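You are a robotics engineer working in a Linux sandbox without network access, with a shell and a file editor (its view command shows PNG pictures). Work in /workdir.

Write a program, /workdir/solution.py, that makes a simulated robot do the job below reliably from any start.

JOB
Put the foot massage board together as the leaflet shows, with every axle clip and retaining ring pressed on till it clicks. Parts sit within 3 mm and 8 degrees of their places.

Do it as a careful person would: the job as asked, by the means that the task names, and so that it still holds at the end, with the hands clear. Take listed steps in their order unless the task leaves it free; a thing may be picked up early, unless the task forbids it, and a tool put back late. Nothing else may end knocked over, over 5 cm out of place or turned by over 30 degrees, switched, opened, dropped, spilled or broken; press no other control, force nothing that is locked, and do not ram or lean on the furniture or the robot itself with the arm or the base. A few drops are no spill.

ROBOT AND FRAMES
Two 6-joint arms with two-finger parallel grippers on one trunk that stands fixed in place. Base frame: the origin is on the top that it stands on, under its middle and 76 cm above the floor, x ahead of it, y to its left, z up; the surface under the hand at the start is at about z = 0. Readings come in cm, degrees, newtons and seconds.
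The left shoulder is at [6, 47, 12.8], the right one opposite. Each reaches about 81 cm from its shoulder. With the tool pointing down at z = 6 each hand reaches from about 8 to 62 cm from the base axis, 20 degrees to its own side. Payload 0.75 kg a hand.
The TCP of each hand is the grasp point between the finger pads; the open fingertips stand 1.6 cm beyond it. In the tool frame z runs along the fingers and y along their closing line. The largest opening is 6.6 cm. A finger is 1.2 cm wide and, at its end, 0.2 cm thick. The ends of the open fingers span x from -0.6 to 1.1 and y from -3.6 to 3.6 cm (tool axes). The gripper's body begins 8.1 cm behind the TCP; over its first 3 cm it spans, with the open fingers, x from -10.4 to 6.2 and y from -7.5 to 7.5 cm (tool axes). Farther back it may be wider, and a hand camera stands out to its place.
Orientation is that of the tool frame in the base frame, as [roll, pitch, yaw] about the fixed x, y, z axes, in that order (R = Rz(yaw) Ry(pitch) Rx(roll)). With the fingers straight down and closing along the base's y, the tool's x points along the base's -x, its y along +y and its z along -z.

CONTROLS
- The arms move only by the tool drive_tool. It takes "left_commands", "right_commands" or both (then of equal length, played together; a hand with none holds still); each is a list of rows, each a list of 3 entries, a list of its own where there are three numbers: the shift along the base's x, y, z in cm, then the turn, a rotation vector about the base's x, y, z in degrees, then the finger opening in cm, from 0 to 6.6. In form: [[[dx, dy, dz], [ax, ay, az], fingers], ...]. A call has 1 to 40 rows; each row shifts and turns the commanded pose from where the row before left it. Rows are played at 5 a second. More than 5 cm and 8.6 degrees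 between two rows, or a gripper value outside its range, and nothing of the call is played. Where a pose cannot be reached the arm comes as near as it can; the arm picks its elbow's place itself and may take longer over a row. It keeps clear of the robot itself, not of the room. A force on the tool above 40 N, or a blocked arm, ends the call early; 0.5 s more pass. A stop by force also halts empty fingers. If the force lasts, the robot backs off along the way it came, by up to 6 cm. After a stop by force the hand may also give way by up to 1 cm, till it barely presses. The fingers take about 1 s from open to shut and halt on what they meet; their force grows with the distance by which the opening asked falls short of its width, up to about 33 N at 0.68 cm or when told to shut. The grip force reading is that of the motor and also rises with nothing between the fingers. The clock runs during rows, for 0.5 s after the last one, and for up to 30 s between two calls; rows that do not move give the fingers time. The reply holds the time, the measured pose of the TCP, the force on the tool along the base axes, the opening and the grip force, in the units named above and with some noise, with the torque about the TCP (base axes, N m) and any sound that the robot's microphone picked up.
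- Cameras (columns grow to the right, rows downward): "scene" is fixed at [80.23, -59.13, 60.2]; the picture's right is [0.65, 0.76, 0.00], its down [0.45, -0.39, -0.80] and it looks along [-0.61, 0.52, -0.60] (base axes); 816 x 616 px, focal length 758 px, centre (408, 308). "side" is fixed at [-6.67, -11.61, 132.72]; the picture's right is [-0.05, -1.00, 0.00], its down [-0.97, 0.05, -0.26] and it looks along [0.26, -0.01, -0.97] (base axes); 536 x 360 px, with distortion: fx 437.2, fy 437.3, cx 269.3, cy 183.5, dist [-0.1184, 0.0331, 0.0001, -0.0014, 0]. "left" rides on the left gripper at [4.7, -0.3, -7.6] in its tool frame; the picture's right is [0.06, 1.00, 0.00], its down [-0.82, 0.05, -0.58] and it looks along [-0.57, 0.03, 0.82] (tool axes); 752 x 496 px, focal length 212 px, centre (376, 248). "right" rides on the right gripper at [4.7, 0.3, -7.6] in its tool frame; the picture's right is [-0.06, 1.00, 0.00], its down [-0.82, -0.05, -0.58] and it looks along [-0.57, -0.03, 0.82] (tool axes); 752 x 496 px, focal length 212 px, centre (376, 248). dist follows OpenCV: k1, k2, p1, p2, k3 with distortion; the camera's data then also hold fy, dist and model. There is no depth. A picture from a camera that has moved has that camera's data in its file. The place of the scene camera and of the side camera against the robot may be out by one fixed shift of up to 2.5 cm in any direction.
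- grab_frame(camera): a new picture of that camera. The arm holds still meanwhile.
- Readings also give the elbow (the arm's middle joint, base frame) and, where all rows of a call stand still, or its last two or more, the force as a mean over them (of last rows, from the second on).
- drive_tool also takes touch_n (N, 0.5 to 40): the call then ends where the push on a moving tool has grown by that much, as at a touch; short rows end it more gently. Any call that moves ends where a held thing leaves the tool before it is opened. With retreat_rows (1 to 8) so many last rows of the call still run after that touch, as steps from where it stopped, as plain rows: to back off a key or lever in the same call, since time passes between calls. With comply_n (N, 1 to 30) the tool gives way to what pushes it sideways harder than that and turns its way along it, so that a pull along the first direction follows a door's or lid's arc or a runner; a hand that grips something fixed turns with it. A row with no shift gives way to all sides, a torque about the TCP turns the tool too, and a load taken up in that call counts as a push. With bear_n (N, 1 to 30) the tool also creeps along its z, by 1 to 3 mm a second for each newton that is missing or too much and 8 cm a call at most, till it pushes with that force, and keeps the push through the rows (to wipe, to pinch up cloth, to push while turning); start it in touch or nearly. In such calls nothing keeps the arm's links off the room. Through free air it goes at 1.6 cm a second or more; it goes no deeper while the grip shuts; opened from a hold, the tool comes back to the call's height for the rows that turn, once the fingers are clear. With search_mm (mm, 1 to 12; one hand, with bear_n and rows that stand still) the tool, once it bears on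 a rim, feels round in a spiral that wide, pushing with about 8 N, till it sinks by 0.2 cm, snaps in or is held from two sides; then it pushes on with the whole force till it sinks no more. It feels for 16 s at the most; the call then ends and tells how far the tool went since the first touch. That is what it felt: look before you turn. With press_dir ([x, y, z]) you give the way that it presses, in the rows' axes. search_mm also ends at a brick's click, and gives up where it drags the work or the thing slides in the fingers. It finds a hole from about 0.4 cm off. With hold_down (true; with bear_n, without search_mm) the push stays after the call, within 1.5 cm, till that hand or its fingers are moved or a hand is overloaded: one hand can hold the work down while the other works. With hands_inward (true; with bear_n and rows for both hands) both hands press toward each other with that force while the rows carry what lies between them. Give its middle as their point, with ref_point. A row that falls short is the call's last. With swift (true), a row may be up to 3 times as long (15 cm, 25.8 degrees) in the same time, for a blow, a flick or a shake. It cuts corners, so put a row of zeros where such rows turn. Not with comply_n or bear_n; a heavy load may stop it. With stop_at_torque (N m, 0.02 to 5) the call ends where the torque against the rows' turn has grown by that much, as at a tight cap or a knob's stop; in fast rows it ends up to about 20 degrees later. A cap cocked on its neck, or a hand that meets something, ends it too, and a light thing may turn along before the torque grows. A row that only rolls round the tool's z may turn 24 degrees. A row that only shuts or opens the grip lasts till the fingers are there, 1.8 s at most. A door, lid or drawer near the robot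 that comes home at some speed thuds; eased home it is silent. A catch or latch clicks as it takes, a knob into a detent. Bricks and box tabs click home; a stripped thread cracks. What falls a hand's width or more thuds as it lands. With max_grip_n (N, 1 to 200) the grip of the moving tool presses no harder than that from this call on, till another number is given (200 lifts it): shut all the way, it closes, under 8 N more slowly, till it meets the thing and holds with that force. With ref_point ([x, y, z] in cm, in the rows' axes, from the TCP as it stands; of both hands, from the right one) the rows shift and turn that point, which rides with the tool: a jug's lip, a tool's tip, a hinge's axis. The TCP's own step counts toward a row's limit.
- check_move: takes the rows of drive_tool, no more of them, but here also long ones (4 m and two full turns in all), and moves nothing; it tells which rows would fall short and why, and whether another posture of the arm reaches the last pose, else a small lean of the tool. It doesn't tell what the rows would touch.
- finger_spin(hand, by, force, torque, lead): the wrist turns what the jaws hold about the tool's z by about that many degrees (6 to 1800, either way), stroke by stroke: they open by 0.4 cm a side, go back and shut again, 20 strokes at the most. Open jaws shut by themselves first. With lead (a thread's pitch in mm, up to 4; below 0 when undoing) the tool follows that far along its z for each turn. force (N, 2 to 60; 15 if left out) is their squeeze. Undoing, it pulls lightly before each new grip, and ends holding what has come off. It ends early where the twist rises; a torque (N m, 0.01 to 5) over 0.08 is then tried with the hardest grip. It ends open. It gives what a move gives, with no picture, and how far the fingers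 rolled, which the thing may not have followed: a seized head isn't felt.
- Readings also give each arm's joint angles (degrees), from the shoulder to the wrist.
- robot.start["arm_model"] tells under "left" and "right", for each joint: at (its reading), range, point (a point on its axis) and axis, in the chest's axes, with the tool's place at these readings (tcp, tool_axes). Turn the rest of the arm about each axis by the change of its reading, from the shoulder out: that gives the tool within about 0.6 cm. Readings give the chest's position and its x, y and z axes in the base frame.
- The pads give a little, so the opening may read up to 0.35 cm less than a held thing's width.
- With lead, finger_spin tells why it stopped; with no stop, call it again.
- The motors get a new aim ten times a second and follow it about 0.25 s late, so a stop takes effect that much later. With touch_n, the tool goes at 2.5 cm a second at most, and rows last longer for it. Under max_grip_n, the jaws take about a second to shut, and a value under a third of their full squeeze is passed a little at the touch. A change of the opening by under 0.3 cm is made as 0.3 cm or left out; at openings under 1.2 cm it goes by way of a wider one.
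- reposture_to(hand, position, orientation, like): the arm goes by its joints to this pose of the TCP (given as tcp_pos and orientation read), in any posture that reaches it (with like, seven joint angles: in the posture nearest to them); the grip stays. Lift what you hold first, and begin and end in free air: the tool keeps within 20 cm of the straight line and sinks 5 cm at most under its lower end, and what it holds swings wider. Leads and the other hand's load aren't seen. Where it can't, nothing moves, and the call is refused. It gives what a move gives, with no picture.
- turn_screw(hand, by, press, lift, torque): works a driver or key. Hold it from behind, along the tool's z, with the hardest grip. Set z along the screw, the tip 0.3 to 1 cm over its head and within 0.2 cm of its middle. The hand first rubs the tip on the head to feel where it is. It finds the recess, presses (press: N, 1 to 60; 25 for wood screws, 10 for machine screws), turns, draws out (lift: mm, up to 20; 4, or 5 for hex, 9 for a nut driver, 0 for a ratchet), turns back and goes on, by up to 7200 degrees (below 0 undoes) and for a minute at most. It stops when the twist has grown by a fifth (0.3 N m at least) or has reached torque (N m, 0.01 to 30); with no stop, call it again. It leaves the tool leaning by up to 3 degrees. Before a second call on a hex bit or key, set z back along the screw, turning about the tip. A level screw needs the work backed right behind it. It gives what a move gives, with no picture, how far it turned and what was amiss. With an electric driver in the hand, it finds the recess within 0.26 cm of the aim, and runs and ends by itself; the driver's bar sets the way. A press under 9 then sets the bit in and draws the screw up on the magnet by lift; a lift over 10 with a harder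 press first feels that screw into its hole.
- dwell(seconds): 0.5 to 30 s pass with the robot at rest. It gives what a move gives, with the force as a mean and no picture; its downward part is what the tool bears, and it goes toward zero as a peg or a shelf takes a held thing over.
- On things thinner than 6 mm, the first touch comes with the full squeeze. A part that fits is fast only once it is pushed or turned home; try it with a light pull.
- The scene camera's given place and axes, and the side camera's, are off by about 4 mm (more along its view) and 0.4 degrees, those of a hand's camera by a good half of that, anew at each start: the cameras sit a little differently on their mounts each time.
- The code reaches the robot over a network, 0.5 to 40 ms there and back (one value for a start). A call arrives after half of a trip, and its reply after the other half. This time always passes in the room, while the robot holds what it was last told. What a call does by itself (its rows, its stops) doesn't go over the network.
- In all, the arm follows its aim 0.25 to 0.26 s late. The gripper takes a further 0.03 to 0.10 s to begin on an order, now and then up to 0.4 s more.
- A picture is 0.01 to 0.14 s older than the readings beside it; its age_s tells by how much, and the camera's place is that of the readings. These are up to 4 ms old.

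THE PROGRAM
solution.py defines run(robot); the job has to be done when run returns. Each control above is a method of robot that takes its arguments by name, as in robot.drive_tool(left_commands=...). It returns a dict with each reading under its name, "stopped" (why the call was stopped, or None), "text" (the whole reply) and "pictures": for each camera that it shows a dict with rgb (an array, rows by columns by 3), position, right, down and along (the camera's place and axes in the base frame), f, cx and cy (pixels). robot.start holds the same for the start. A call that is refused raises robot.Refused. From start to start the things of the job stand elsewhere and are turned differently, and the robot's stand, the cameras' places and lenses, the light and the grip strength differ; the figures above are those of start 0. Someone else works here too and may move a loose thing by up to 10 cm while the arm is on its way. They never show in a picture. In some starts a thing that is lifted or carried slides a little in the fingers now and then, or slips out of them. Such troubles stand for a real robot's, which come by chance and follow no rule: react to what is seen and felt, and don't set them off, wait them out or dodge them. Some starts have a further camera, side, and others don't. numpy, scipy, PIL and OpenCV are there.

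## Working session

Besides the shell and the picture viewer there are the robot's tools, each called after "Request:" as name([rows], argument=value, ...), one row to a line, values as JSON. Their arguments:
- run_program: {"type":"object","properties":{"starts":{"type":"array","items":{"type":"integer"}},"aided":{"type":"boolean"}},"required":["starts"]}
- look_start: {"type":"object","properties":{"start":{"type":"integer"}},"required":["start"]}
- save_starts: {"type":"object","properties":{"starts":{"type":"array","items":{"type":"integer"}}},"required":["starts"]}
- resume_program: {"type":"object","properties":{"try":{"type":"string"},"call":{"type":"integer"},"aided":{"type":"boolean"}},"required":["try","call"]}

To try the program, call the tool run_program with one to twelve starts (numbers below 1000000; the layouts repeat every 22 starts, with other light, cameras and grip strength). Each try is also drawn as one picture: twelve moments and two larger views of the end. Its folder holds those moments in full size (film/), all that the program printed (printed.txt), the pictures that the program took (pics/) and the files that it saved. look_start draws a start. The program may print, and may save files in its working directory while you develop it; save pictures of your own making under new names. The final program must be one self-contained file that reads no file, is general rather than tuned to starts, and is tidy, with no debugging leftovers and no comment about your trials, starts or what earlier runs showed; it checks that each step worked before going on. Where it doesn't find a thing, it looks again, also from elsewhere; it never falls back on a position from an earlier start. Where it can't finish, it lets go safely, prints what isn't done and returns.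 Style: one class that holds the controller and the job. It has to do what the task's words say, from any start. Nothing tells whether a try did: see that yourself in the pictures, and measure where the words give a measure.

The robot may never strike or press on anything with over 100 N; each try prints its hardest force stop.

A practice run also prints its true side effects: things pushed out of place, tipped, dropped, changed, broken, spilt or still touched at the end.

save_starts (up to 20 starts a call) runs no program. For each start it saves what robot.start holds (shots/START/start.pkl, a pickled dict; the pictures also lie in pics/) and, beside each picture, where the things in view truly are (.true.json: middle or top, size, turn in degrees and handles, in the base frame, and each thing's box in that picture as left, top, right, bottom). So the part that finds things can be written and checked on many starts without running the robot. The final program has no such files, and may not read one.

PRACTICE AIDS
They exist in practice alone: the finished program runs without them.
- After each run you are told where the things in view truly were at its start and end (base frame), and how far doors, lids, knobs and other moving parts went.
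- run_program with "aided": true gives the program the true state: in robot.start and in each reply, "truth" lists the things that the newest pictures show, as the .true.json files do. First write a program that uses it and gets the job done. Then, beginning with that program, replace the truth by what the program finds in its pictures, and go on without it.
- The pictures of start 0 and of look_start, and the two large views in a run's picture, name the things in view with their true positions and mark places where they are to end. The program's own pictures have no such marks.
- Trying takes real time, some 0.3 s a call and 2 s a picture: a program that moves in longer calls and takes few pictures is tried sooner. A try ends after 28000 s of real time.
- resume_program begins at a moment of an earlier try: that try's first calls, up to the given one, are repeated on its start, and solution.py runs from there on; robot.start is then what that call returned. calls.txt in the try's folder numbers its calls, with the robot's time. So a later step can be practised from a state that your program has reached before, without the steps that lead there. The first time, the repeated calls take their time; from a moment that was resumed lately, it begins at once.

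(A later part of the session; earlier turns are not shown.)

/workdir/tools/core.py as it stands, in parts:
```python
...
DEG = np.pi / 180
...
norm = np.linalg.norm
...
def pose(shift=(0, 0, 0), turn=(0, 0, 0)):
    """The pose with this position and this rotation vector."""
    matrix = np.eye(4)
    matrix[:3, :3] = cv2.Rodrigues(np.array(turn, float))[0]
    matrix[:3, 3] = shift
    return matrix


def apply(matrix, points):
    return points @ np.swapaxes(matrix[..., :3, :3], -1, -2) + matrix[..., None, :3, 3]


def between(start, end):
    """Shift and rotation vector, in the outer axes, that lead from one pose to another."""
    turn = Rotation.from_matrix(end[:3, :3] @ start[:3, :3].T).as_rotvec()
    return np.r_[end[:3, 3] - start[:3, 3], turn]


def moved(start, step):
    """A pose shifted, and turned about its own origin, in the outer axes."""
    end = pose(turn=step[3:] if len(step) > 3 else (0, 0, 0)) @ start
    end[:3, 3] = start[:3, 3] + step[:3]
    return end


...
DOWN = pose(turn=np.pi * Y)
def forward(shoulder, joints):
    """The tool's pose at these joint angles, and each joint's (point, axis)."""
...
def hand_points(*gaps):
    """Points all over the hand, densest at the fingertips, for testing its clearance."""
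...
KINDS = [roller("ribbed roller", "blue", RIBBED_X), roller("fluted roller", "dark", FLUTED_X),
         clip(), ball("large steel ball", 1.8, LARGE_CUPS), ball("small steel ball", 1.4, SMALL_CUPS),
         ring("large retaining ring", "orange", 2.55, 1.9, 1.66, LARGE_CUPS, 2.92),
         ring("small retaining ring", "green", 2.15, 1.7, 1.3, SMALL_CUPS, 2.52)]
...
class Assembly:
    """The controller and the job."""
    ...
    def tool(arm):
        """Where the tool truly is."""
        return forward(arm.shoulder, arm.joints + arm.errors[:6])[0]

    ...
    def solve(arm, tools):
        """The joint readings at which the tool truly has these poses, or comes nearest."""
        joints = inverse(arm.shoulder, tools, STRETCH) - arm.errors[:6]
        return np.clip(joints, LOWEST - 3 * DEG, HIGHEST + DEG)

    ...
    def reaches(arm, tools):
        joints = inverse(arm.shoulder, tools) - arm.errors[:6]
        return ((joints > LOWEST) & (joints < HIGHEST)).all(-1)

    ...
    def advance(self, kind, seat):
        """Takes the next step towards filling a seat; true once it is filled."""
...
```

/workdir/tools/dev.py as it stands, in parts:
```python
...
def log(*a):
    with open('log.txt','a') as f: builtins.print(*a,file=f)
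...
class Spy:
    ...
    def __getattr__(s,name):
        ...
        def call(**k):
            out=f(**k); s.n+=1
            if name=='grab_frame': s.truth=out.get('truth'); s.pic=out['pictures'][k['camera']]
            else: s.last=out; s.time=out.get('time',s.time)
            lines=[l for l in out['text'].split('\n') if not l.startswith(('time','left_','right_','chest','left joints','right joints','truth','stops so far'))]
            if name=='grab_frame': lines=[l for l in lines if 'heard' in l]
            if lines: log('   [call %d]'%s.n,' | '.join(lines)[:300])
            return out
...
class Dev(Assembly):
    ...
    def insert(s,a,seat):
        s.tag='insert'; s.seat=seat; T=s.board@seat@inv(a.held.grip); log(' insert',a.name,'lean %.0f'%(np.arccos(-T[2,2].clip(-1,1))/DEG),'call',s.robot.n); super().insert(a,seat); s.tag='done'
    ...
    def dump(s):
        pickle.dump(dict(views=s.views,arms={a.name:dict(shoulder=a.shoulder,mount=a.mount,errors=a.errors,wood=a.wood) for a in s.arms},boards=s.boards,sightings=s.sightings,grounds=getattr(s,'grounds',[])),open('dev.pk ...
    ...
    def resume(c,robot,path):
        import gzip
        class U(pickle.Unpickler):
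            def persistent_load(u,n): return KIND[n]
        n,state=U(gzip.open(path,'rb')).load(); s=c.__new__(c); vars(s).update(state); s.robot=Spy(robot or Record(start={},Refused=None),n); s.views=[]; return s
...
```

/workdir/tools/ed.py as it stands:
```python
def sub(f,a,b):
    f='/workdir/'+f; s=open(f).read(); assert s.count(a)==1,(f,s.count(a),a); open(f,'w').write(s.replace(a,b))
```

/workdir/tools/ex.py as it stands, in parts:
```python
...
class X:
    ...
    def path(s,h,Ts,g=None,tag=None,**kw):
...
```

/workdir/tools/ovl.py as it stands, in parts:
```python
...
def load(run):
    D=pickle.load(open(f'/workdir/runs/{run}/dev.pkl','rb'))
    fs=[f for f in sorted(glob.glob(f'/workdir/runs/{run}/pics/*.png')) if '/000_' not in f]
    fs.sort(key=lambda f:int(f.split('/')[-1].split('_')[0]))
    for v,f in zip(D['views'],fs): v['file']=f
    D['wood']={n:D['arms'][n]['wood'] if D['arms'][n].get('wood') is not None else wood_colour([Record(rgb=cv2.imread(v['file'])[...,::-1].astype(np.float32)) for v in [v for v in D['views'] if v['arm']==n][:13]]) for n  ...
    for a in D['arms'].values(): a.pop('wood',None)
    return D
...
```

View /workdir/runs/014_start8/film.png

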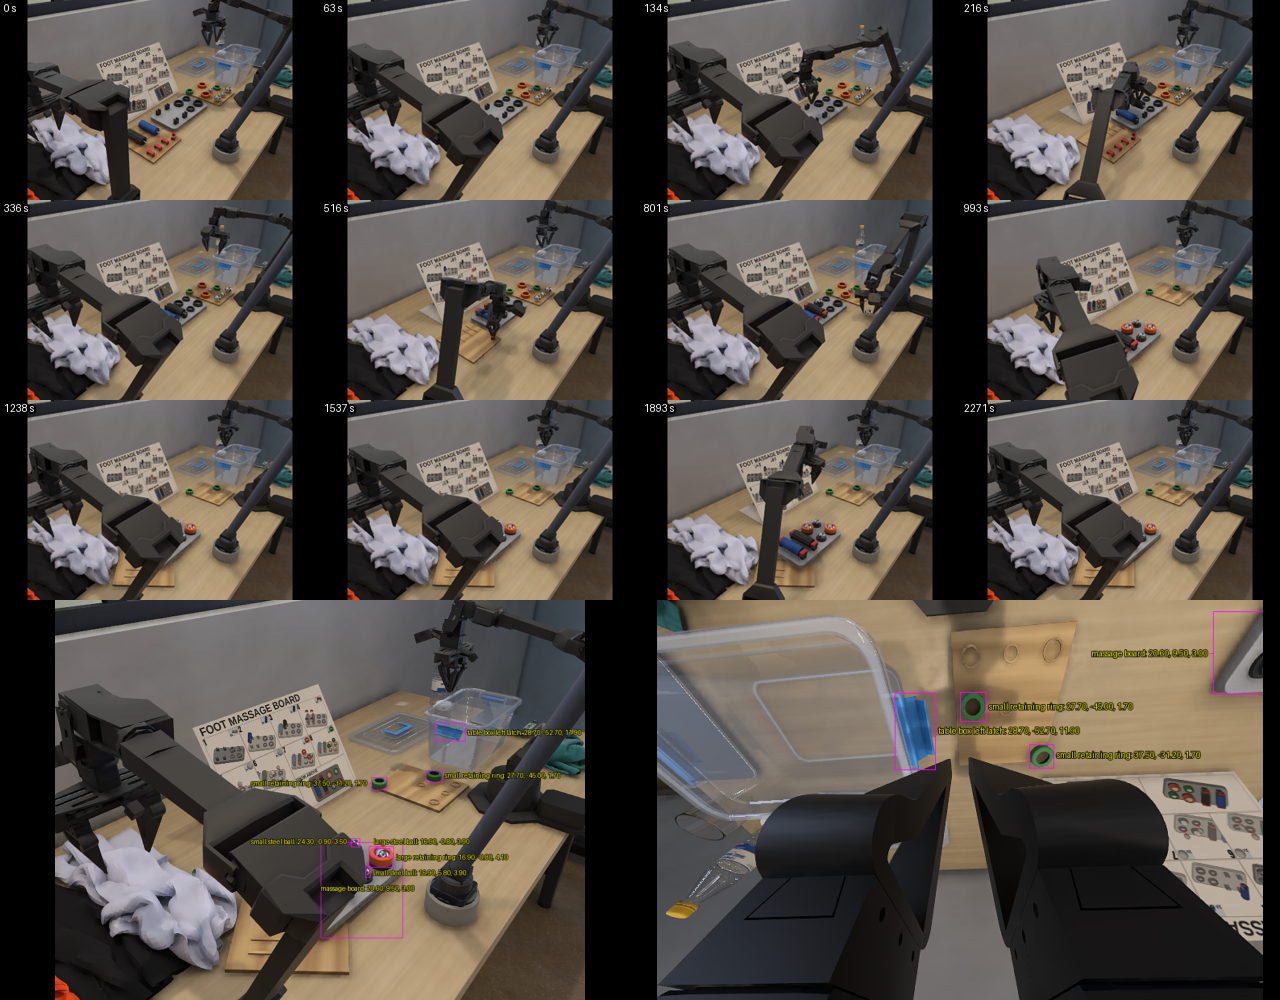

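```bash
cd /workdir && awk '/## large steel ball 1/{p=1} p' runs/014_start8/log.txt | grep -v "^    0\.\|board True" | cut -c1-230 | sed -n 20,130p; tail -1 runs/014_start8/log.txt
```

```text
  v90 board False 0.81 n55 h epochs 1 dmisfit 0.0 
  v89 board False 0.71 n36 h epochs 1 dmisfit 0.0 
  v88 board False 0.88 n35 h epochs 1 dmisfit 0.0 
  v87 board False 0.87 n46 h epochs 1 dmisfit 0.0 
  v86 board False 0.84 n56 h epochs 1 dmisfit 0.0 
stock 7 call 471
 pick right [ 21.17 -45.26   2.68] cost 0.55 lean 15 w3.6 call 471
  v104 board False 0.00 n0 epochs 1 dmisfit 0.0 
  lower left -0.00 side [0.3 0.4 0.3 0.5 0.3 0.4 0.4] push [6 6 6 6 6 7 6]
  v105 held  gap 3.48 
 lay [ 13.  -25.    1.8] up [0.   0.26 0.97] call 485
  v106 held  gap 3.48 
  lower left 0.15 side [0.5 0.4 0.7 0.7] push [ 4  5  5 17]
 pick right [ 13.   -24.94   1.8 ] cost 0.35 lean 4 w3.6 call 495
  lower left 0.05 side [0.3 0.2 0.4 0.4 0.2 0.6] push [5 5 6 6 5 6]
  v108 held  gap 3.48 
 lay [ 11.  -25.    1.8] up [0.   0.26 0.97] call 508
  v109 held  gap 3.48 
  lower left 0.08 side [1.6 0.2 0.8 0.9] push [ 2  3  9 17]
 pick right [ 10.91 -24.98   1.8 ] cost 0.13 lean 0 w3.6 call 519
  lower left -0.03 side [1.  0.6 0.8 0.4 0.5 0.3] push [6 5 4 6 5 6]
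  v111 held  gap 3.48 
 insert right lean 0 call 533
  v112 held  gap 3.48 TRUE [-0.13 -0.12  3.4 ] yaw 89 tilt 16
  v113 held  gap 3.48 TRUE [-0.04  0.28  1.8 ] yaw 89 tilt 15
  lower left 0.06 side [0.2 0.5] push [3 4]
  v114 seated True  TRUE [-0.03 -0.12  0.  ] yaw 89 tilt 7
## small steel ball 0 t=822
   ck 4_0 call 544
 pick right [ 21.05 -39.04   2.12] cost 0.02 lean 0 w2.8 call 544
  lower left 0.04 side [0.6 0.1 0.5 0.5 0.  0.1] push [6 6 7 7 7 6]
  v116 held  gap 2.65 
 insert right lean 0 call 557
  v117 held  gap 2.65 TRUE [0.06 0.06 3.2 ] yaw 29 tilt 1
  v118 held  gap 2.65 TRUE [ 0.07 -0.04  1.9 ] yaw 30 tilt 0
  lower left -0.09 side [0.2 0.1] push [4 4]
  v119 seated True  TRUE [0.06 0.06 0.  ] yaw 30 tilt 1
## small steel ball 1 t=853
   ck 4_1 call 569
 pick right [ 28.62 -39.08   2.21] cost 0.02 lean 0 w2.8 call 569
  v120 board False 0.98 n58 h epochs 1 dmisfit 0.0 
  lower left -0.01 side [0.8 0.4 0.7 0.8 1.  0.1] push [6 6 6 6 6 5]
  v121 held  gap 2.65 
 insert right lean 0 call 582
  v122 held  gap 2.65 TRUE [ 0.14 -0.12  3.3 ] yaw 14 tilt 1
  v123 held  gap 2.65 TRUE [ 0.04 -0.02  1.8 ] yaw 15 tilt 0
  lower left -0.04 side [0.6 0.4] push [3 6]
  v124 seated True  TRUE [-0.06 -0.12  0.  ] yaw 15 tilt 6
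## large retaining ring 0 t=882
   ck 5_0 call 593
 pick right [ 28.67 -33.44   1.89] cost 0.04 lean 1 w5.1 call 593
  lower left 0.07 side [0.4 0.4 0.1 1.2 1.1 0.7] push [6 6 5 6 6 6]
  v126 held 0.94 n235 h-0.12 [-0.04 -0.05 -0.1 ] [-0.25 -0.63 -0.04] gap 4.88 
 insert right lean 1 call 606
  v127 held 0.91 n223 h-0.27 [ 0.01  0.01 -0.04] [-0.16  0.94 -1.37] gap 4.88 TRUE [ 0.04 -0.04  2.73] yaw 32 tilt 2
  v128 held 0.90 n222 h-0.27 [-0.01 -0.01 -0.01] [-0.2   0.45 -1.07] gap 4.88 TRUE [ 0.04 -0.04  1.23] yaw 31 tilt 1
  lower left 0.29 side [0.8 0.2 0.5] push [ 5  7 14]
   [call 618] heard: snap
  press [15 17 21  2] moved [-0.04 -0.04 -0.12] F [ 3.   4.8 21.3]
## large retaining ring 1 t=916
   ck 5_1 call 622
 pick right [ 36.08 -42.12   1.89] cost 0.02 lean 1 w5.1 call 622
  lower left 0.03 side [0.3 0.3 0.2 0.2 0.1 0.4] push [5 5 6 5 5 5]
  v130 held 0.91 n230 h-0.19 [ 0.05 -0.05 -0.02] [-0.31  0.47 -0.54] gap 4.97 
 insert right lean 1 call 637
  v131 held 0.91 n230 h-0.26 [ 0.01  0.01 -0.04] [-0.08  0.68  0.39] gap 4.97 TRUE [ 0.07 -0.12  3.13] yaw -27 tilt 1
  v132 held 0.88 n224 h-0.24 [-0.   -0.   -0.02] [-0.21  0.6  -0.76] gap 4.97 TRUE [-0.03 -0.12  1.43] yaw -26 tilt 1
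   [call 648] heard: snap
  lower left 0.06 side [0.4 0.3 0.7 0.4] push [ 5  7 14 17]
   [call 662] stopped in row 2 (right hand): the force on the tool passed its limit at 40 N (the readings are from after the stop); the commanded pose is now the measured one
 !! SETBACK stopped in row 2 (right hand): the force on the tool passed its limit at 40 N (the readings are from after the stop); the commanded pose is now the measured one call 662
 insert right lean 2 call 663
  v133 board False 0.43 n96 h epochs 1 dmisfit 0.0 
  v134 board False 0.03 n23 h epochs 1 dmisfit 0.0 
  v135 board False 0.09 n61 h epochs 1 dmisfit 0.0 
   [call 670] stopped in row 6 (right hand): the force on the tool passed its limit at 40 N (the readings are from after the stop); the commanded pose is now the measured one
 !! SETBACK stopped in row 6 (right hand): the force on the tool passed its limit at 40 N (the readings are from after the stop); the commanded pose is now the measured one call 670
 lay [15.   -3.    0.95] up [0. 0. 1.] call 671
   [call 672] stopped in row 13 (right hand): the force on the tool passed its limit at 40 N (the readings are from after the stop); the commanded pose is now the measured one
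 !! SETBACK stopped in row 13 (right hand): the force on the tool passed its limit at 40 N (the readings are from after the stop); the commanded pose is now the measured one call 672
   [call 673] stopped in row 1 (right hand): the held thing left the tool; the commanded pose is now the measured one
  v144 board False 0.94 n98 h epochs 1 dmisfit 0.0 
  v143 board False 0.27 n83 h epochs 1 dmisfit 0.0 
  v142 board False 0.45 n138  epochs 1 dmisfit 0.0 
  v141 board False 0.49 n88 h epochs 1 dmisfit 0.0 
  v140 board False 0.12 n7 h- epochs 1 dmisfit 0.0 
  v139 board False 0.23 n9 h- epochs 1 dmisfit 0.0 
  v138 board False 0.19 n6 h- epochs 1 dmisfit 0.0 
  v137 board False 0.00 n0 epochs 1 dmisfit 0.0 
  v136 board False 0.11 n10 h epochs 1 dmisfit 0.0 
  v153 board False 0.75 n129  epochs 1 dmisfit 0.0 
  v152 board False 0.71 n92 h epochs 1 dmisfit 0.0 
  v151 board False 0.14 n56 h epochs 1 dmisfit 0.0 
  v150 board False 0.00 n0 epochs 1 dmisfit 0.0 
  v149 board False 0.00 n0 epochs 1 dmisfit 0.0 
  v148 board False 0.00 n0 epochs 1 dmisfit 0.0 
  v147 board False 0.00 n0 epochs 1 dmisfit 0.0 
  v146 board False 0.00 n0 epochs 1 dmisfit 0.0 
  v145 board False 0.00 n0 epochs 1 dmisfit 0.0 
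stock 3 call 712
 pick left [24.06  5.69  3.06] cost 23.14 lean 42 w5.1 call 712
  v154 board False 0.05 n11 h epochs 1 dmisfit 0.0 
  lower left 0.88 side [1.3 2.4 1.  1.7 1.9] push [ 5  2  3 12 18]
 !! SETBACK the fingers did not get down round the large retaining ring call 722
  v163 board False 0.22 n77 h epochs 1 dmisfit 0.0 
  v162 board False 0.68 n150  epochs 1 dmisfit 0.0 
  v161 board False 0.45 n140  epochs 1 dmisfit 0.0 
  v160 board False 0.00 n0 epochs 1 dmisfit 0.0 
  v159 board False 0.15 n9 h- epochs 1 dmisfit 0.0 
  v158 board False 0.18 n7 h- epochs 1 dmisfit 0.0 
  v157 board False 0.00 n0 epochs 1 dmisfit 0.0 
END calls 1413 mounted 11 cpu 231
```

```bash
cd /workdir && sed -n '288,300p;644,663p' runs/014_start8/calls.txt | cut -c1-420; ls runs/014_start8 | head -40; du -sh runs
```

```text
288 455.7 s drive_tool
289 456.7 s drive_tool
290 457.6 s drive_tool
291 458.6 s drive_tool
292 459.5 s drive_tool
293 460.5 s drive_tool
294 461.5 s drive_tool
295 462.4 s drive_tool
296 463.4 s drive_tool
297 464.3 s drive_tool
298 465.3 s drive_tool
299 467.1 s drive_tool
300 469.7 s drive_tool
644 944.2 s drive_tool
645 945.3 s drive_tool
646 946.3 s drive_tool
647 947.2 s drive_tool
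648 948.1 s drive_tool
649 949.1 s drive_tool
650 950.0 s drive_tool
651 951.0 s drive_tool
652 951.9 s drive_tool
653 952.9 s drive_tool
654 953.8 s drive_tool
655 954.8 s drive_tool
656 955.7 s drive_tool
657 956.6 s drive_tool
658 957.6 s drive_tool
659 958.5 s drive_tool
660 959.5 s drive_tool
661 960.4 s drive_tool
662 961.5 s drive_tool
663 963.2 s drive_tool
calls.txt
ck_0_0.pkl
ck_1_0.pkl
ck_2_0.pkl
ck_2_1.pkl
ck_2_2.pkl
ck_2_3.pkl
ck_3_0.pkl
ck_3_1.pkl
ck_4_0.pkl
ck_4_1.pkl
ck_5_0.pkl
ck_5_1.pkl
dev.pkl
film
film.png
log.txt
pics
printed.txt
solution.py
829M	runs
```

```bash
cd /workdir && df -h . | tail -1; du -sh runs/* | sort -h | tail -8; python - <<'E'
import sys; sys.path.insert(0,'tools')
from ed import sub
sub('tools/dev.py',"""            if name=='grab_frame': lines""","""            if name=='drive_tool':
                a='left' if 'left_commands' in k else 'right'; R=k[a+'_commands']
                with open('trace.txt','a') as t: builtins.print(s.n,a[0],'rows',len(R),'sum',np.sum([r[0] for r in R],0),np.sum([r[1] for r in R],0),'%.1f'%R[-1][2],'pos',out[a+'_tcp_pos'],'F',out[a+'_contact_force'],'q',out[a+'_joint angles'],'gap',out[a+'_finger_gap'],file=t)
            if name=='grab_frame': lines""")
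E
cat > solution.py <<'E'
import sys; sys.path.insert(0,'/workdir/tools')
from dev import *
def run(robot):
    s=Dev.resume(robot,'/workdir/runs/014_start8/ck_2_2.pkl'); k=KINDS[2]
    try: s.advance(k,k.seats[2])
    except InterruptedError as e: log(e)
E
```

```text
/dev/vda        252G  2.5G   79G   4% /
28M	runs/011_start21
28M	runs/011_start7
34M	runs/006_start10
37M	runs/006_start3
38M	runs/006_start14
77M	runs/010_start8
95M	runs/005_start5
252M	runs/014_start8
```

Request:
resume_program(try="014_start8", call=253, aided=true)

```text
start 8: the program ran to its end; ended at 468 s after 44 calls; force stops 0; side effects: none; picture: runs/015_start8/film.png
truly, at the start (base frame, cm): massage board middle [30.3, -12.0, 2.4], turned -92.0 degrees; ribbed roller middle [32.0, 9.1, 2.8], turned -90.0 degrees; fluted roller middle [32.0, 17.1, 2.8], turned -90.0 degrees; large steel ball middle [21.1, -32.8, 2.7], turned -81.0 degrees; large steel ball middle [21.0, -45.2, 2.7], turned -90.0 degrees; small steel ball middle [21.0, -39.0, 2.3], turned -90.0 degrees; small steel ball middle [28.5, -39.0, 2.3], turned -90.0 degrees; axle clip middle [21.5, 19.6, 1.8], turned 0.0 degrees; axle clip middle [21.5, 15.2, 1.8], turned 0.0 degrees; axle clip middle [21.5, 10.8, 1.8], turned 0.0 degrees; axle clip middle [20.8, 5.9, 1.6], turned -65.0 degrees; large retaining ring middle [28.5, -33.4, 1.8], turned -90.0 degrees; large retaining ring middle [35.9, -42.1, 1.8], turned 178.0 degrees; small retaining ring middle [37.5, -31.2, 1.7], turned -89.0 degrees; small retaining ring middle [27.7, -45.0, 1.7], turned -90.0 degrees; shorts middle [48.9, 55.9, 1.0], its own corners (two of the hem, then the upper outer ends) [[22.7, 65.6, 0.2], [27.7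, 42.5, 0.2], [74.2, 48.8, 1.4], [68.7, 68.6, 0.2]], the middle of its top edge [72.2, 57.0, 0.6], 49% lying open
truly, at the end (base frame, cm): massage board middle [30.3, -11.8, 2.4], turned -91.0 degrees; ribbed roller middle [30.5, -1.8, 4.1], turned -91.0 degrees; fluted roller middle [30.3, -8.3, 4.1], turned 89.0 degrees; large steel ball middle [21.1, -32.8, 2.7], turned -81.0 degrees; large steel ball middle [21.0, -45.2, 2.7], turned -90.0 degrees; small steel ball middle [21.0, -39.0, 2.3], turned -90.0 degrees; small steel ball middle [28.5, -39.0, 2.3], turned -90.0 degrees; axle clip middle [35.7, -8.4, 4.4], turned 88.0 degrees; axle clip middle [35.9, -1.9, 4.4], turned -91.0 degrees; axle clip middle [25.1, -1.7, 4.4], turned 89.0 degrees; axle clip middle [20.8, 5.9, 1.6], turned -65.0 degrees; large retaining ring middle [28.5, -33.4, 1.8], turned -90.0 degrees; large retaining ring middle [35.9, -42.1, 1.8], turned 178.0 degrees; small retaining ring middle [37.5, -31.2, 1.7], turned -89.0 degrees; small retaining ring middle [27.7, -45.0, 1.7], turned -90.0 degrees; massage board leaflet middle [53.4, -8.4, 13.3], turned -91.0 degrees
truly, parts that move: table box left latch turns from 0 (shut) to 150 (open) degrees: 148 at the start, 148 to 148 on the way, 148 at the end
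```

```bash
cd /workdir; cat runs/015_start8/log.txt; tail -32 runs/015_start8/trace.txt
```

```text
 pick right [23.69 13.41  1.66] cost 4.63 lean 20 w3.1 call 253
  v0 board False 0.00 n0 epochs 1 dmisfit 0.0 
  lower left 0.02 side [0.9 0.9 0.8 0.5 0.5 0.3] push [4 5 5 2 4 5]
  v1 held 0.97 n78 h-0.50 [-0.16 -0.04 -0.34] [ 0.81 -1.4   0.39] gap 2.96 
 insert right lean 19 call 271
  v2 board True 0.89 n592  epochs 1 dmisfit 29.2 
  v2 held 0.99 n83 h-0.43 [ 0.02  0.03 -0.06] [-0.64  0.02 -0.28] gap 2.96 TRUE [0.   0.14 4.23] yaw 0 tilt 1
  v3 board True 0.85 n547  epochs 1 dmisfit 20.5 
  v3 held 0.99 n81 h-0.02 [-0.02  0.01  0.03] [-0.68 -0.66 -0.97] gap 2.96 TRUE [ 0.11 -0.06  1.93] yaw 0 tilt 2
  settle 10 [-0.02  0.09 -0.5 ] [-0.11 -0.03 -0.11] [-0.1   0.01  0.41]
  lower left 0.12 side [0.6 0.6 0.7 0.8 0.8] push [ 4  3  5  9 11]
   [call 293] heard: snap
  press [15 17 14  1] moved [-0.04  0.01 -0.12] F [-2.4 -0.3 13.9]
263 r rows 2 sum [-0.07 -0.22 -0.88] [-0.43  0.11  0.02] 4.0 pos [23.89, 12.93, 4.53] F [2.7, 8.0, 3.9] q [71.9, 48.5, 0.0, 50.8, 5.4, 61.7, -15.3] gap 4.0
264 r rows 2 sum [ 0.06  0.07 -0.4 ] [ 0.1  -0.03 -0.04] 4.0 pos [23.86, 12.98, 4.45] F [-1.0, -1.6, 4.6] q [71.9, 48.6, 0.0, 50.9, 5.5, 61.5, -15.3] gap 4.0
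265 r rows 2 sum [ 0.25 -0.03 -0.4 ] [ 0.05 -0.04 -0.18] 4.0 pos [23.95, 13.08, 4.18] F [0.8, 3.2, 4.8] q [71.8, 48.9, 0.0, 50.9, 5.6, 61.0, -15.5] gap 4.0
266 r rows 2 sum [-0.   -0.08 -0.4 ] [-0.1  -0.04  0.17] 4.0 pos [23.91, 12.98, 3.6] F [-1.9, -4.5, 2.2] q [71.8, 49.0, 0.0, 51.7, 5.6, 60.2, -15.5] gap 4.0
267 r rows 2 sum [ 0.04  0.02 -0.4 ] [ 0.04 -0.01 -0.04] 4.0 pos [23.96, 13.05, 3.49] F [1.9, 4.0, 4.5] q [71.8, 49.1, 0.0, 51.9, 5.6, 59.7, -15.6] gap 4.0
268 r rows 2 sum [-0.01 -0.05 -0.4 ] [-0.06  0.02 -0.02] 4.0 pos [23.96, 12.98, 3.0] F [1.8, 4.5, 4.6] q [71.8, 49.2, 0.0, 52.6, 5.6, 58.9, -15.7] gap 4.0
269 r rows 6 sum [0 0 0] [0 0 0] 0.0 pos [24.03, 12.89, 2.83] F [-5.6, -18.6, 1.0] q [71.8, 49.5, 0.0, 52.2, 5.3, 59.4, -15.7] gap 2.96
270 r rows 8 sum [0.13 0.22 7.95] [ 2.01 -0.91  0.2 ] 0.0 pos [24.11, 12.94, 7.82] F [0.0, -0.6, -6.4] q [71.8, 47.9, 0.0, 45.5, 4.9, 68.0, -15.3] gap 2.96
272 r rows 25 sum [ 12.05 -21.94  -1.4 ] [-8.94  6.97 95.97] 0.0 pos [36.2, -8.57, 9.85] F [2.3, 2.0, 4.2] q [45.6, 40.4, 0.0, 56.1, 15.5, 98.7, -136.3] gap 2.96
274 r rows 5 sum [-0.25  0.21 -0.4 ] [ 2.39 -3.45  0.56] 0.0 pos [35.98, -8.66, 7.51] F [14.4, 14.0, -0.1] q [46.0, 39.1, 0.0, 62.5, 14.7, 91.9, -138.0] gap 2.96
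276 r rows 2 sum [-0.08  0.18 -0.47] [ 0.52 -0.2  -1.56] 0.0 pos [35.96, -8.52, 7.01] F [13.5, 13.9, -0.5] q [46.1, 39.0, 0.0, 63.5, 14.8, 90.4, -137.4] gap 2.96
277 r rows 3 sum [ 0.   -0.29 -2.02] [-1.71  1.66 -0.24] 0.0 pos [35.8, -8.57, 6.68] F [2.6, 3.5, 3.6] q [46.1, 39.0, 0.0, 64.2, 15.1, 89.8, -137.3] gap 2.96
278 r rows 3 sum [0.47 0.08 2.3 ] [ 2.04 -1.98 -0.33] 0.0 pos [36.08, -8.72, 6.99] F [0.0, -0.4, -5.2] q [45.6, 38.7, 0.0, 64.2, 15.2, 89.8, -137.3] gap 2.96
279 r rows 3 sum [-0.11 -0.07 -2.  ] [-1.6   1.58  0.03] 0.0 pos [36.15, -8.72, 7.06] F [-5.0, -5.3, 1.2] q [45.6, 38.7, 0.0, 64.1, 15.1, 89.9, -137.3] gap 2.96
280 r rows 2 sum [-0.18  0.2  -0.08] [-0.02  0.02  0.32] 0.0 pos [36.06, -8.61, 6.97] F [-4.9, -6.3, 1.9] q [45.8, 38.8, 0.0, 64.1, 15.1, 89.7, -137.2] gap 2.96
281 r rows 2 sum [ 0.2  -0.15  0.  ] [ 0.01 -0.01 -0.29] 0.0 pos [36.07, -8.6, 6.96] F [-4.9, -5.8, 0.8] q [45.8, 38.8, 0.0, 64.0, 15.1, 89.7, -137.2] gap 2.96
282 r rows 2 sum [ 0.05 -0.05  0.01] [ 0.   -0.   -0.08] 0.0 pos [36.08, -8.6, 6.95] F [-4.9, -4.8, 1.0] q [45.8, 38.8, 0.0, 64.0, 15.1, 89.7, -137.2] gap 2.96
283 r rows 3 sum [-0.08 -0.16  1.61] [ 1.05 -1.03 -0.07] 0.0 pos [36.14, -8.77, 7.0] F [5.6, 7.0, -2.5] q [45.6, 38.8, 0.0, 64.0, 15.1, 90.0, -137.2] gap 2.96
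284 r rows 3 sum [-0.01  0.31 -1.63] [-1.01  0.99  0.26] 0.0 pos [36.16, -8.74, 6.78] F [-10.6, -12.7, -1.6] q [45.6, 39.1, 0.0, 63.9, 15.0, 90.0, -137.2] gap 2.96
285 r rows 3 sum [0.1  0.24 2.18] [ 1.85 -1.81  0.11] 0.0 pos [36.23, -8.62, 7.08] F [3.9, 2.3, -5.1] q [45.7, 38.9, 0.0, 63.6, 15.1, 90.0, -137.2] gap 2.96
286 r rows 3 sum [-0.4  -0.32 -2.66] [-1.95  1.92  0.14] 0.0 pos [36.07, -8.61, 6.54] F [4.2, 2.4, 4.0] q [45.8, 38.9, 0.0, 64.7, 15.1, 88.8, -137.2] gap 2.96
287 r rows 2 sum [ 0.19 -0.15 -0.4 ] [ 0.   -0.   -0.29] 0.0 pos [36.1, -8.58, 6.23] F [0.7, 1.3, 3.4] q [45.8, 39.0, 0.0, 65.0, 15.1, 88.3, -137.5] gap 2.96
288 r rows 2 sum [ 0.02 -0.06 -0.42] [-0.01  0.04  0.02] 0.0 pos [36.09, -8.57, 5.78] F [2.0, 2.8, 5.3] q [45.8, 39.3, 0.0, 65.4, 15.1, 87.7, -137.6] gap 2.96
289 r rows 2 sum [ 0.02 -0.08 -0.28] [-0.06  0.08 -0.02] 0.0 pos [36.06, -8.58, 5.72] F [3.6, 4.5, 8.8] q [45.8, 39.3, 0.0, 65.5, 15.1, 87.5, -137.8] gap 2.96
290 r rows 2 sum [ 0.06 -0.06 -0.15] [ 0.    0.   -0.08] 0.0 pos [36.08, -8.57, 5.69] F [4.7, 6.2, 11.4] q [45.8, 39.3, 0.0, 65.6, 15.2, 87.4, -137.9] gap 2.96
291 r rows 2 sum [-0.03 -0.1  -0.33] [-0.37  0.15  0.02] 0.0 pos [36.08, -8.57, 5.68] F [5.7, 7.6, 14.6] q [45.7, 39.3, 0.0, 65.7, 15.5, 87.3, -138.3] gap 2.96
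292 r rows 2 sum [-0.03 -0.1  -0.33] [-0.38  0.15  0.02] 0.0 pos [36.08, -8.57, 5.67] F [5.5, 7.7, 17.0] q [45.6, 39.3, 0.0, 65.7, 15.6, 87.3, -138.3] gap 2.96
293 r rows 2 sum [-0.03 -0.11 -0.33] [-0.38  0.15  0.03] 0.0 pos [36.04, -8.56, 5.57] F [-2.4, -0.3, 13.9] q [45.7, 39.3, 0.0, 65.9, 15.7, 87.2, -138.1] gap 2.96
294 r rows 2 sum [0.07 0.6  2.09] [ 2.43 -0.92 -0.15] 0.0 pos [36.05, -8.56, 5.58] F [2.0, 4.2, 1.3] q [45.6, 39.3, 0.0, 65.9, 15.7, 87.2, -138.0] gap 2.96
295 r rows 3 sum [0 0 0] [0 0 0] 3.9 pos [36.13, -8.66, 5.57] F [2.5, 2.7, 0.6] q [45.5, 39.3, 0.0, 65.9, 15.8, 87.2, -138.2] gap 3.87
296 r rows 7 sum [-0.04 -0.15  6.19] [ 0.88 -0.88  0.19] 3.9 pos [36.09, -8.88, 10.43] F [-1.1, -1.0, -6.8] q [45.3, 37.0, 0.0, 60.7, 15.8, 95.0, -136.4] gap 3.87
297 r rows 5 sum [0 0 0] [0 0 0] 6.6 pos [36.11, -8.87, 10.52] F [2.7, 4.4, -5.1] q [45.3, 36.9, 0.0, 60.6, 15.8, 95.0, -136.4] gap 6.57
```

```bash
cd /workdir && cat > solution.py <<'E'
import sys; sys.path.insert(0,'/workdir/tools')
from dev import *
def run(robot):
    s=Assembly(robot); arm=s.arms[1]; rng=np.random.default_rng(1); out=[]
    here=s.tool(arm)
    while len(out)<420:
        if len(out)<300:
            r,a=rng.uniform(9,22),rng.uniform(-30,80)*DEG; p=np.r_[arm.shoulder[:2]+r*np.array([np.cos(a),np.sin(a)]),rng.choice([2.5,7.5])]
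        else:
            r,a=rng.uniform(7,20),rng.uniform(-80,40)*DEG; p=np.r_[r*np.array([np.cos(a),np.sin(a)]),rng.choice([2.5,7.5])]
        T=pose(p,rng.uniform(0,2*np.pi)*Z)@pose(turn=rng.uniform(0,30)*DEG*Y)@pose(turn=rng.uniform(0,2*np.pi)*Z)@DOWN
        if not s.reaches(arm,T): continue
        J=np.linspace(arm.joints,s.solve(arm,moved(T,(0,0,12))),5)
        P=[forward(arm.shoulder,j)[0] for j in J]+[T]
        rows=[[d[:3].tolist(),(d[3:]/DEG).tolist(),4.0] for d in (between(a,b) for a,b in zip(P,P[1:]))]
        t=robot.check_move(right_commands=rows)['text']
        out.append((T,t))
    pickle.dump((arm.shoulder,out),open('probe.pkl','wb'))
E
```

```text
(no output)
```

Request:
run_program(starts=[8], aided=true)

```text
start 8: the program ran to its end; ended at 14 s after 420 calls; force stops 0; side effects: none; picture: runs/016_start8/film.png
truly, at the start (base frame, cm): massage board middle [30.3, -12.0, 2.4], turned -92.0 degrees; ribbed roller middle [32.0, 9.1, 2.8], turned -90.0 degrees; fluted roller middle [32.0, 17.1, 2.8], turned -90.0 degrees; large steel ball middle [21.1, -32.8, 2.7], turned -81.0 degrees; large steel ball middle [21.0, -45.2, 2.7], turned -90.0 degrees; small steel ball middle [21.0, -39.0, 2.3], turned -90.0 degrees; small steel ball middle [28.5, -39.0, 2.3], turned -90.0 degrees; axle clip middle [21.5, 19.6, 1.8], turned 0.0 degrees; axle clip middle [21.5, 15.2, 1.8], turned 0.0 degrees; axle clip middle [21.5, 10.8, 1.8], turned 0.0 degrees; axle clip middle [20.8, 5.9, 1.6], turned -65.0 degrees; large retaining ring middle [28.5, -33.4, 1.8], turned -90.0 degrees; large retaining ring middle [35.9, -42.1, 1.8], turned 178.0 degrees; small retaining ring middle [37.5, -31.2, 1.7], turned -89.0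 degrees; small retaining ring middle [27.7, -45.0, 1.7], turned -90.0 degrees; shorts middle [48.9, 55.9, 1.0], its own corners (two of the hem, then the upper outer ends) [[22.7, 65.6, 0.2], [27.7, 42.5, 0.2], [74.2, 48.8, 1.4], [68.7, 68.6, 0.2]], the middle of its top edge [72.2, 57.0, 0.6], 49% lying open
truly, at the end (base frame, cm): massage board middle [30.3, -12.0, 2.4], turned -92.0 degrees; ribbed roller middle [32.0, 9.1, 2.8], turned -90.0 degrees; fluted roller middle [32.0, 17.1, 2.8], turned -90.0 degrees; large steel ball middle [21.1, -32.8, 2.7], turned -81.0 degrees; large steel ball middle [21.0, -45.2, 2.7], turned -90.0 degrees; small steel ball middle [21.0, -39.0, 2.3], turned -90.0 degrees; small steel ball middle [28.5, -39.0, 2.3], turned -90.0 degrees; axle clip middle [21.5, 19.6, 1.8], turned 0.0 degrees; axle clip middle [21.5, 15.2, 1.8], turned 0.0 degrees; axle clip middle [21.5, 10.8, 1.8], turned 0.0 degrees; axle clip middle [20.8, 5.9, 1.6], turned -65.0 degrees; large retaining ring middle [28.5, -33.4, 1.8], turned -90.0 degrees; large retaining ring middle [35.9, -42.1, 1.8], turned 178.0 degrees; small retaining ring middle [37.5, -31.2, 1.7], turned -89.0 degrees; small retaining ring middle [27.7, -45.0, 1.7], turned -90.0 degrees; shorts middle [48.9, 55.9, 1.0], its own corners (two of the hem, then the upper outer ends) [[22.7, 65.6, 0.2], [27.7, 42.5, 0.2], [74.2, 48.8, 1.4], [68.7, 68.6, 0.2]], the middle of its top edge [72.2, 57.0, 0.6], 49% lying open
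```

```bash
cd /workdir && cat > /tmp/d3.py <<'E'
import sys,os,time,re; sys.path.insert(0,'/workdir/tools'); os.chdir('/tmp')
from dev import *
from collections import Counter
sh,out=pickle.load(open('/workdir/runs/016_start8/probe.pkl','rb'))
print(sh)
print(Counter(re.sub(r'[\d.-]+','#',t)[:200] for T,t in out).most_common(8))
def last(t): return 'row 6' in t or re.search(r'rows[^(]*6',t) is not None
for name,part,c in (('ped',out[:300],sh[:2]),('pole',out[300:],np.zeros(2))):
    R=[]
    for T,t in part:
        P=apply(T,hand_points(4.0)); d=norm(P[:,:2]-c,axis=1); i=d.argmin()
        low=P[:,2]<T[2,3]+4
        R.append((d[i],P[i,2],d[low].min(),np.degrees(np.arctan2(*(P[i,:2]-c)[::-1])),hand_points(4.)[i],last(t) and 'body' in t))
    R.sort(key=lambda r:r[0])
    print(name,''.join('X' if r[-1] else '.' for r in R))
    for r in R:
        if r[-1] and r[0]>(7 if name=='ped' else 5): print('  X %.1f z%.1f low %.1f ang %.0f'%r[:4],r[4])
    for r in [r for r in R if not r[-1]][:6]: print('  ok %.1f z%.1f low %.1f ang %.0f'%r[:4],r[4])
E
python /tmp/d3.py
```

```text
[  5.98 -47.    12.79]
[('every row is in reach', 232), ("right hand would fall short: row # (row #: the arm would meet the robot's body; short by # cm and # degrees; no clear posture reaches the last pose from here)", 125), ("right hand would fall short: row # (row #: the arm would meet the robot's body; short by # cm and # degrees; no clear posture reaches the last pose from here; it does with the tool turned by [#, #, #]", 58), ('right hand would fall short: row # (row #: joint # at its end (# is at the shoulder); short by # cm and # degrees; no clear posture reaches the last pose from here; it does with the tool turned by [#,', 1), ("right hand would fall short: row # (row #: the arm would meet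 the robot's body; short by # cm and # degrees; another posture of the arm reaches the last pose)", 1), ("right hand would fall short: row #, # (row #: the arm would meet the robot's body; short by # cm and # degrees; no clear posture reaches the last pose from here)", 1), ("right hand would fall short: row #, # (row #: the arm would meet the robot's body; short by # cm and # degrees; no clear posture reaches the last pose from here; it does with the tool turned by [#, #,", 1), ("right hand would fall short: row #, # (row #: the arm would meet the robot's body; short by # cm and # degrees; another posture of the arm reaches the last pose)", 1)]
ped ............................................................................................................................................................................................................................................................................................................
  ok 0.2 z14.0 low 4.5 ang -69 [-1.   7.9 -9.6]
  ok 0.3 z27.0 low 2.7 ang -141 [  3.5  -4.  -21. ]
  ok 0.3 z12.3 low 10.6 ang -12 [-10.9   1.  -13.3]
  ok 0.3 z15.9 low 0.8 ang 63 [ -1.    -5.27 -11.5 ]
  ok 0.4 z23.1 low 4.5 ang -3 [  3.5    1.33 -18.5 ]
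  ok 0.5 z18.7 low 3.5 ang -30 [ -3.5   4.  -13.5]
pole ........................................................................................................................
  ok 0.2 z18.1 low 1.0 ang 0 [ -1.    -5.27 -11.5 ]
  ok 0.3 z18.2 low 1.9 ang -56 [  3.    -5.27 -11.5 ]
  ok 0.4 z22.6 low 1.9 ang -127 [  1.17  -4.   -21.  ]
  ok 0.4 z13.2 low 4.7 ang 178 [  3.   -7.9 -11.5]
  ok 0.4 z13.3 low 3.4 ang 50 [ 3.  -7.9 -9.6]
  ok 0.5 z22.0 low 1.8 ang 83 [  3.5   -1.33 -16.  ]
```

```bash
cd /workdir && python - <<'E'
import pickle
sh,out=pickle.load(open('/workdir/runs/016_start8/probe.pkl','rb'))
print([t[:90] for T,t in out if 'short' in t][:4])
E
sed -i "s/^def last(t).*/def last(t): return 'short' in t/" /tmp/d3.py; python /tmp/d3.py | tail -n +3
```

```text
["right hand would fall short: row 5 (row 5: the arm would meet the robot's body; short by 3", "right hand would fall short: row 5 (row 5: the arm would meet the robot's body; short by 0", "right hand would fall short: row 5 (row 5: the arm would meet the robot's body; short by 1", "right hand would fall short: row 5 (row 5: the arm would meet the robot's body; short by 2"]
ped XXXXXXXXXXX..XXXXXXXXXXXXXXXXXXXXX..XXX.XXXXXXXXXXXXX..XX.XXXXXXXXXXXXXXXXXXXXXXXXXXX.XXX.XX.XXXX.XXXXXXXXX.XX.XX.XXX.XXXXXXX.XXXX.XXXXX.XXX.XXXXXXX.XXXXXXX.XXXXX....XXX..X.X.X..X.XX...XXXXXX..X.X....X..XX.X.............................................................................................
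  X 7.0 z15.5 low 11.1 ang 34 [-3.  -7.9 -7.7]
  X 7.0 z15.4 low 10.7 ang -35 [ 6.7 -1.1 -7. ]
  X 7.0 z13.7 low 11.6 ang 45 [ -3.   -7.9 -11.5]
  X 7.2 z15.4 low 10.9 ang 69 [ 1.   7.9 -7.7]
  X 7.2 z18.9 low 11.5 ang -12 [ -3.    7.9 -11.5]
  X 7.2 z11.3 low 12.1 ang 55 [  1.    7.9 -11.5]
  X 7.2 z14.0 low 11.3 ang 71 [  3.    7.9 -11.5]
  X 7.3 z15.8 low 9.2 ang 55 [-10.9   3.   -9.7]
  X 7.3 z9.0 low 12.8 ang -11 [-10.9  -3.   -9.7]
  X 7.4 z16.5 low 9.7 ang 61 [-10.9  -3.   -9.7]
  X 7.4 z12.1 low 9.1 ang 43 [ 3.   7.9 -7.7]
  X 7.5 z12.3 low 9.4 ang 37 [-3.  -7.9 -7.7]
  X 7.5 z15.8 low 11.0 ang -15 [ 6.7 -1.1 -7. ]
  X 7.5 z10.4 low 10.4 ang -5 [ 3.  -7.9 -7.7]
  X 7.6 z16.6 low 9.7 ang -19 [ 6.7  1.1 -7. ]
  X 7.6 z11.5 low 10.3 ang 36 [ 1.  -7.9 -7.7]
  X 7.7 z11.2 low 12.4 ang -32 [ -1.   -7.9 -11.5]
  X 7.7 z13.6 low 12.3 ang 51 [ -3.    7.9 -11.5]
  X 7.7 z10.4 low 11.4 ang -28 [-1.  -7.9 -7.7]
  X 7.8 z10.7 low 13.1 ang 27 [-10.9  -3.   -9.7]
  X 7.8 z16.2 low 9.8 ang 69 [-3.  -7.9 -7.7]
  X 7.8 z15.1 low 11.7 ang -45 [-10.9  -3.   -9.7]
  X 7.9 z13.1 low 11.4 ang 55 [ -1.    7.9 -11.5]
  X 7.9 z12.3 low 10.4 ang 73 [ 3.  -7.9 -7.7]
  X 7.9 z15.4 low 10.9 ang 2 [-10.9  -3.   -9.7]
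  X 7.9 z11.8 low 9.6 ang 59 [-3.  -7.9 -7.7]
  X 8.1 z11.3 low 11.2 ang -20 [-1.   7.9 -7.7]
  X 8.2 z10.3 low 12.0 ang -21 [-3.  -7.9 -7.7]
  X 8.2 z11.8 low 10.4 ang 13 [ 3.   7.9 -7.7]
  X 8.4 z15.7 low 10.1 ang 38 [ 6.7  1.1 -7. ]
  X 8.4 z11.3 low 13.2 ang 70 [-3.   7.9 -9.6]
  X 8.5 z8.0 low 10.0 ang 33 [ 3.   7.9 -7.7]
  X 8.7 z12.6 low 12.2 ang 58 [  1.    7.9 -11.5]
  X 8.8 z11.2 low 10.4 ang 30 [  6.7  -1.1 -10.2]
  X 8.8 z18.2 low 10.1 ang -13 [ 3.   7.9 -7.7]
  X 9.0 z10.6 low 11.6 ang 28 [ 3.  -7.9 -7.7]
  X 9.0 z12.9 low 11.0 ang -10 [-3.   7.9 -7.7]
  X 9.0 z13.4 low 13.6 ang 45 [ -3.    7.9 -11.5]
  X 9.1 z13.0 low 11.1 ang 34 [-3.   7.9 -7.7]
  X 9.2 z11.3 low 9.9 ang 20 [ 6.7  1.1 -7. ]
  X 9.3 z18.2 low 10.8 ang 5 [ 3.  -7.9 -7.7]
  X 9.3 z12.2 low 12.2 ang -4 [-3.  -7.9 -7.7]
  X 9.4 z11.9 low 11.7 ang -4 [-3.   7.9 -7.7]
  X 9.6 z16.2 low 11.7 ang 8 [-10.9   3.   -9.7]
  X 9.7 z11.9 low 11.4 ang 87 [ 3.   7.9 -7.7]
  X 9.7 z11.9 low 14.2 ang -33 [  3.    7.9 -11.5]
  X 9.8 z15.2 low 12.6 ang -37 [  3.   -7.9 -11.5]
  ok 1.3 z14.0 low 9.9 ang -43 [-10.9   3.  -13.3]
  ok 1.3 z19.5 low 11.1 ang 129 [-10.9   3.  -13.3]
  ok 3.0 z20.7 low 12.9 ang -38 [-10.9   3.  -13.3]
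  ok 3.0 z16.9 low 10.9 ang -1 [-10.9  -1.   -9.7]
  ok 3.2 z13.9 low 11.6 ang 59 [-10.9  -3.   -9.7]
  ok 3.8 z12.7 low 3.9 ang 97 [-8.1  3.  -9.7]
pole XXXXXXX.XX.XXXX.XX.XXXXX...XX.X...X.......XX............................................................................
  ok 0.6 z18.9 low 5.1 ang -34 [  3.5   4.  -18.5]
  ok 0.8 z20.9 low 9.4 ang 17 [-10.9   3.  -13.3]
  ok 1.3 z20.3 low 7.3 ang -10 [-10.9   1.   -9.7]
  ok 1.3 z14.6 low 5.3 ang -14 [ 6.7 -1.1 -8.6]
  ok 2.0 z18.9 low 5.7 ang 28 [ -1.    7.9 -11.5]
  ok 2.0 z8.7 low 3.8 ang -64 [ -3.    7.9 -11.5]
```

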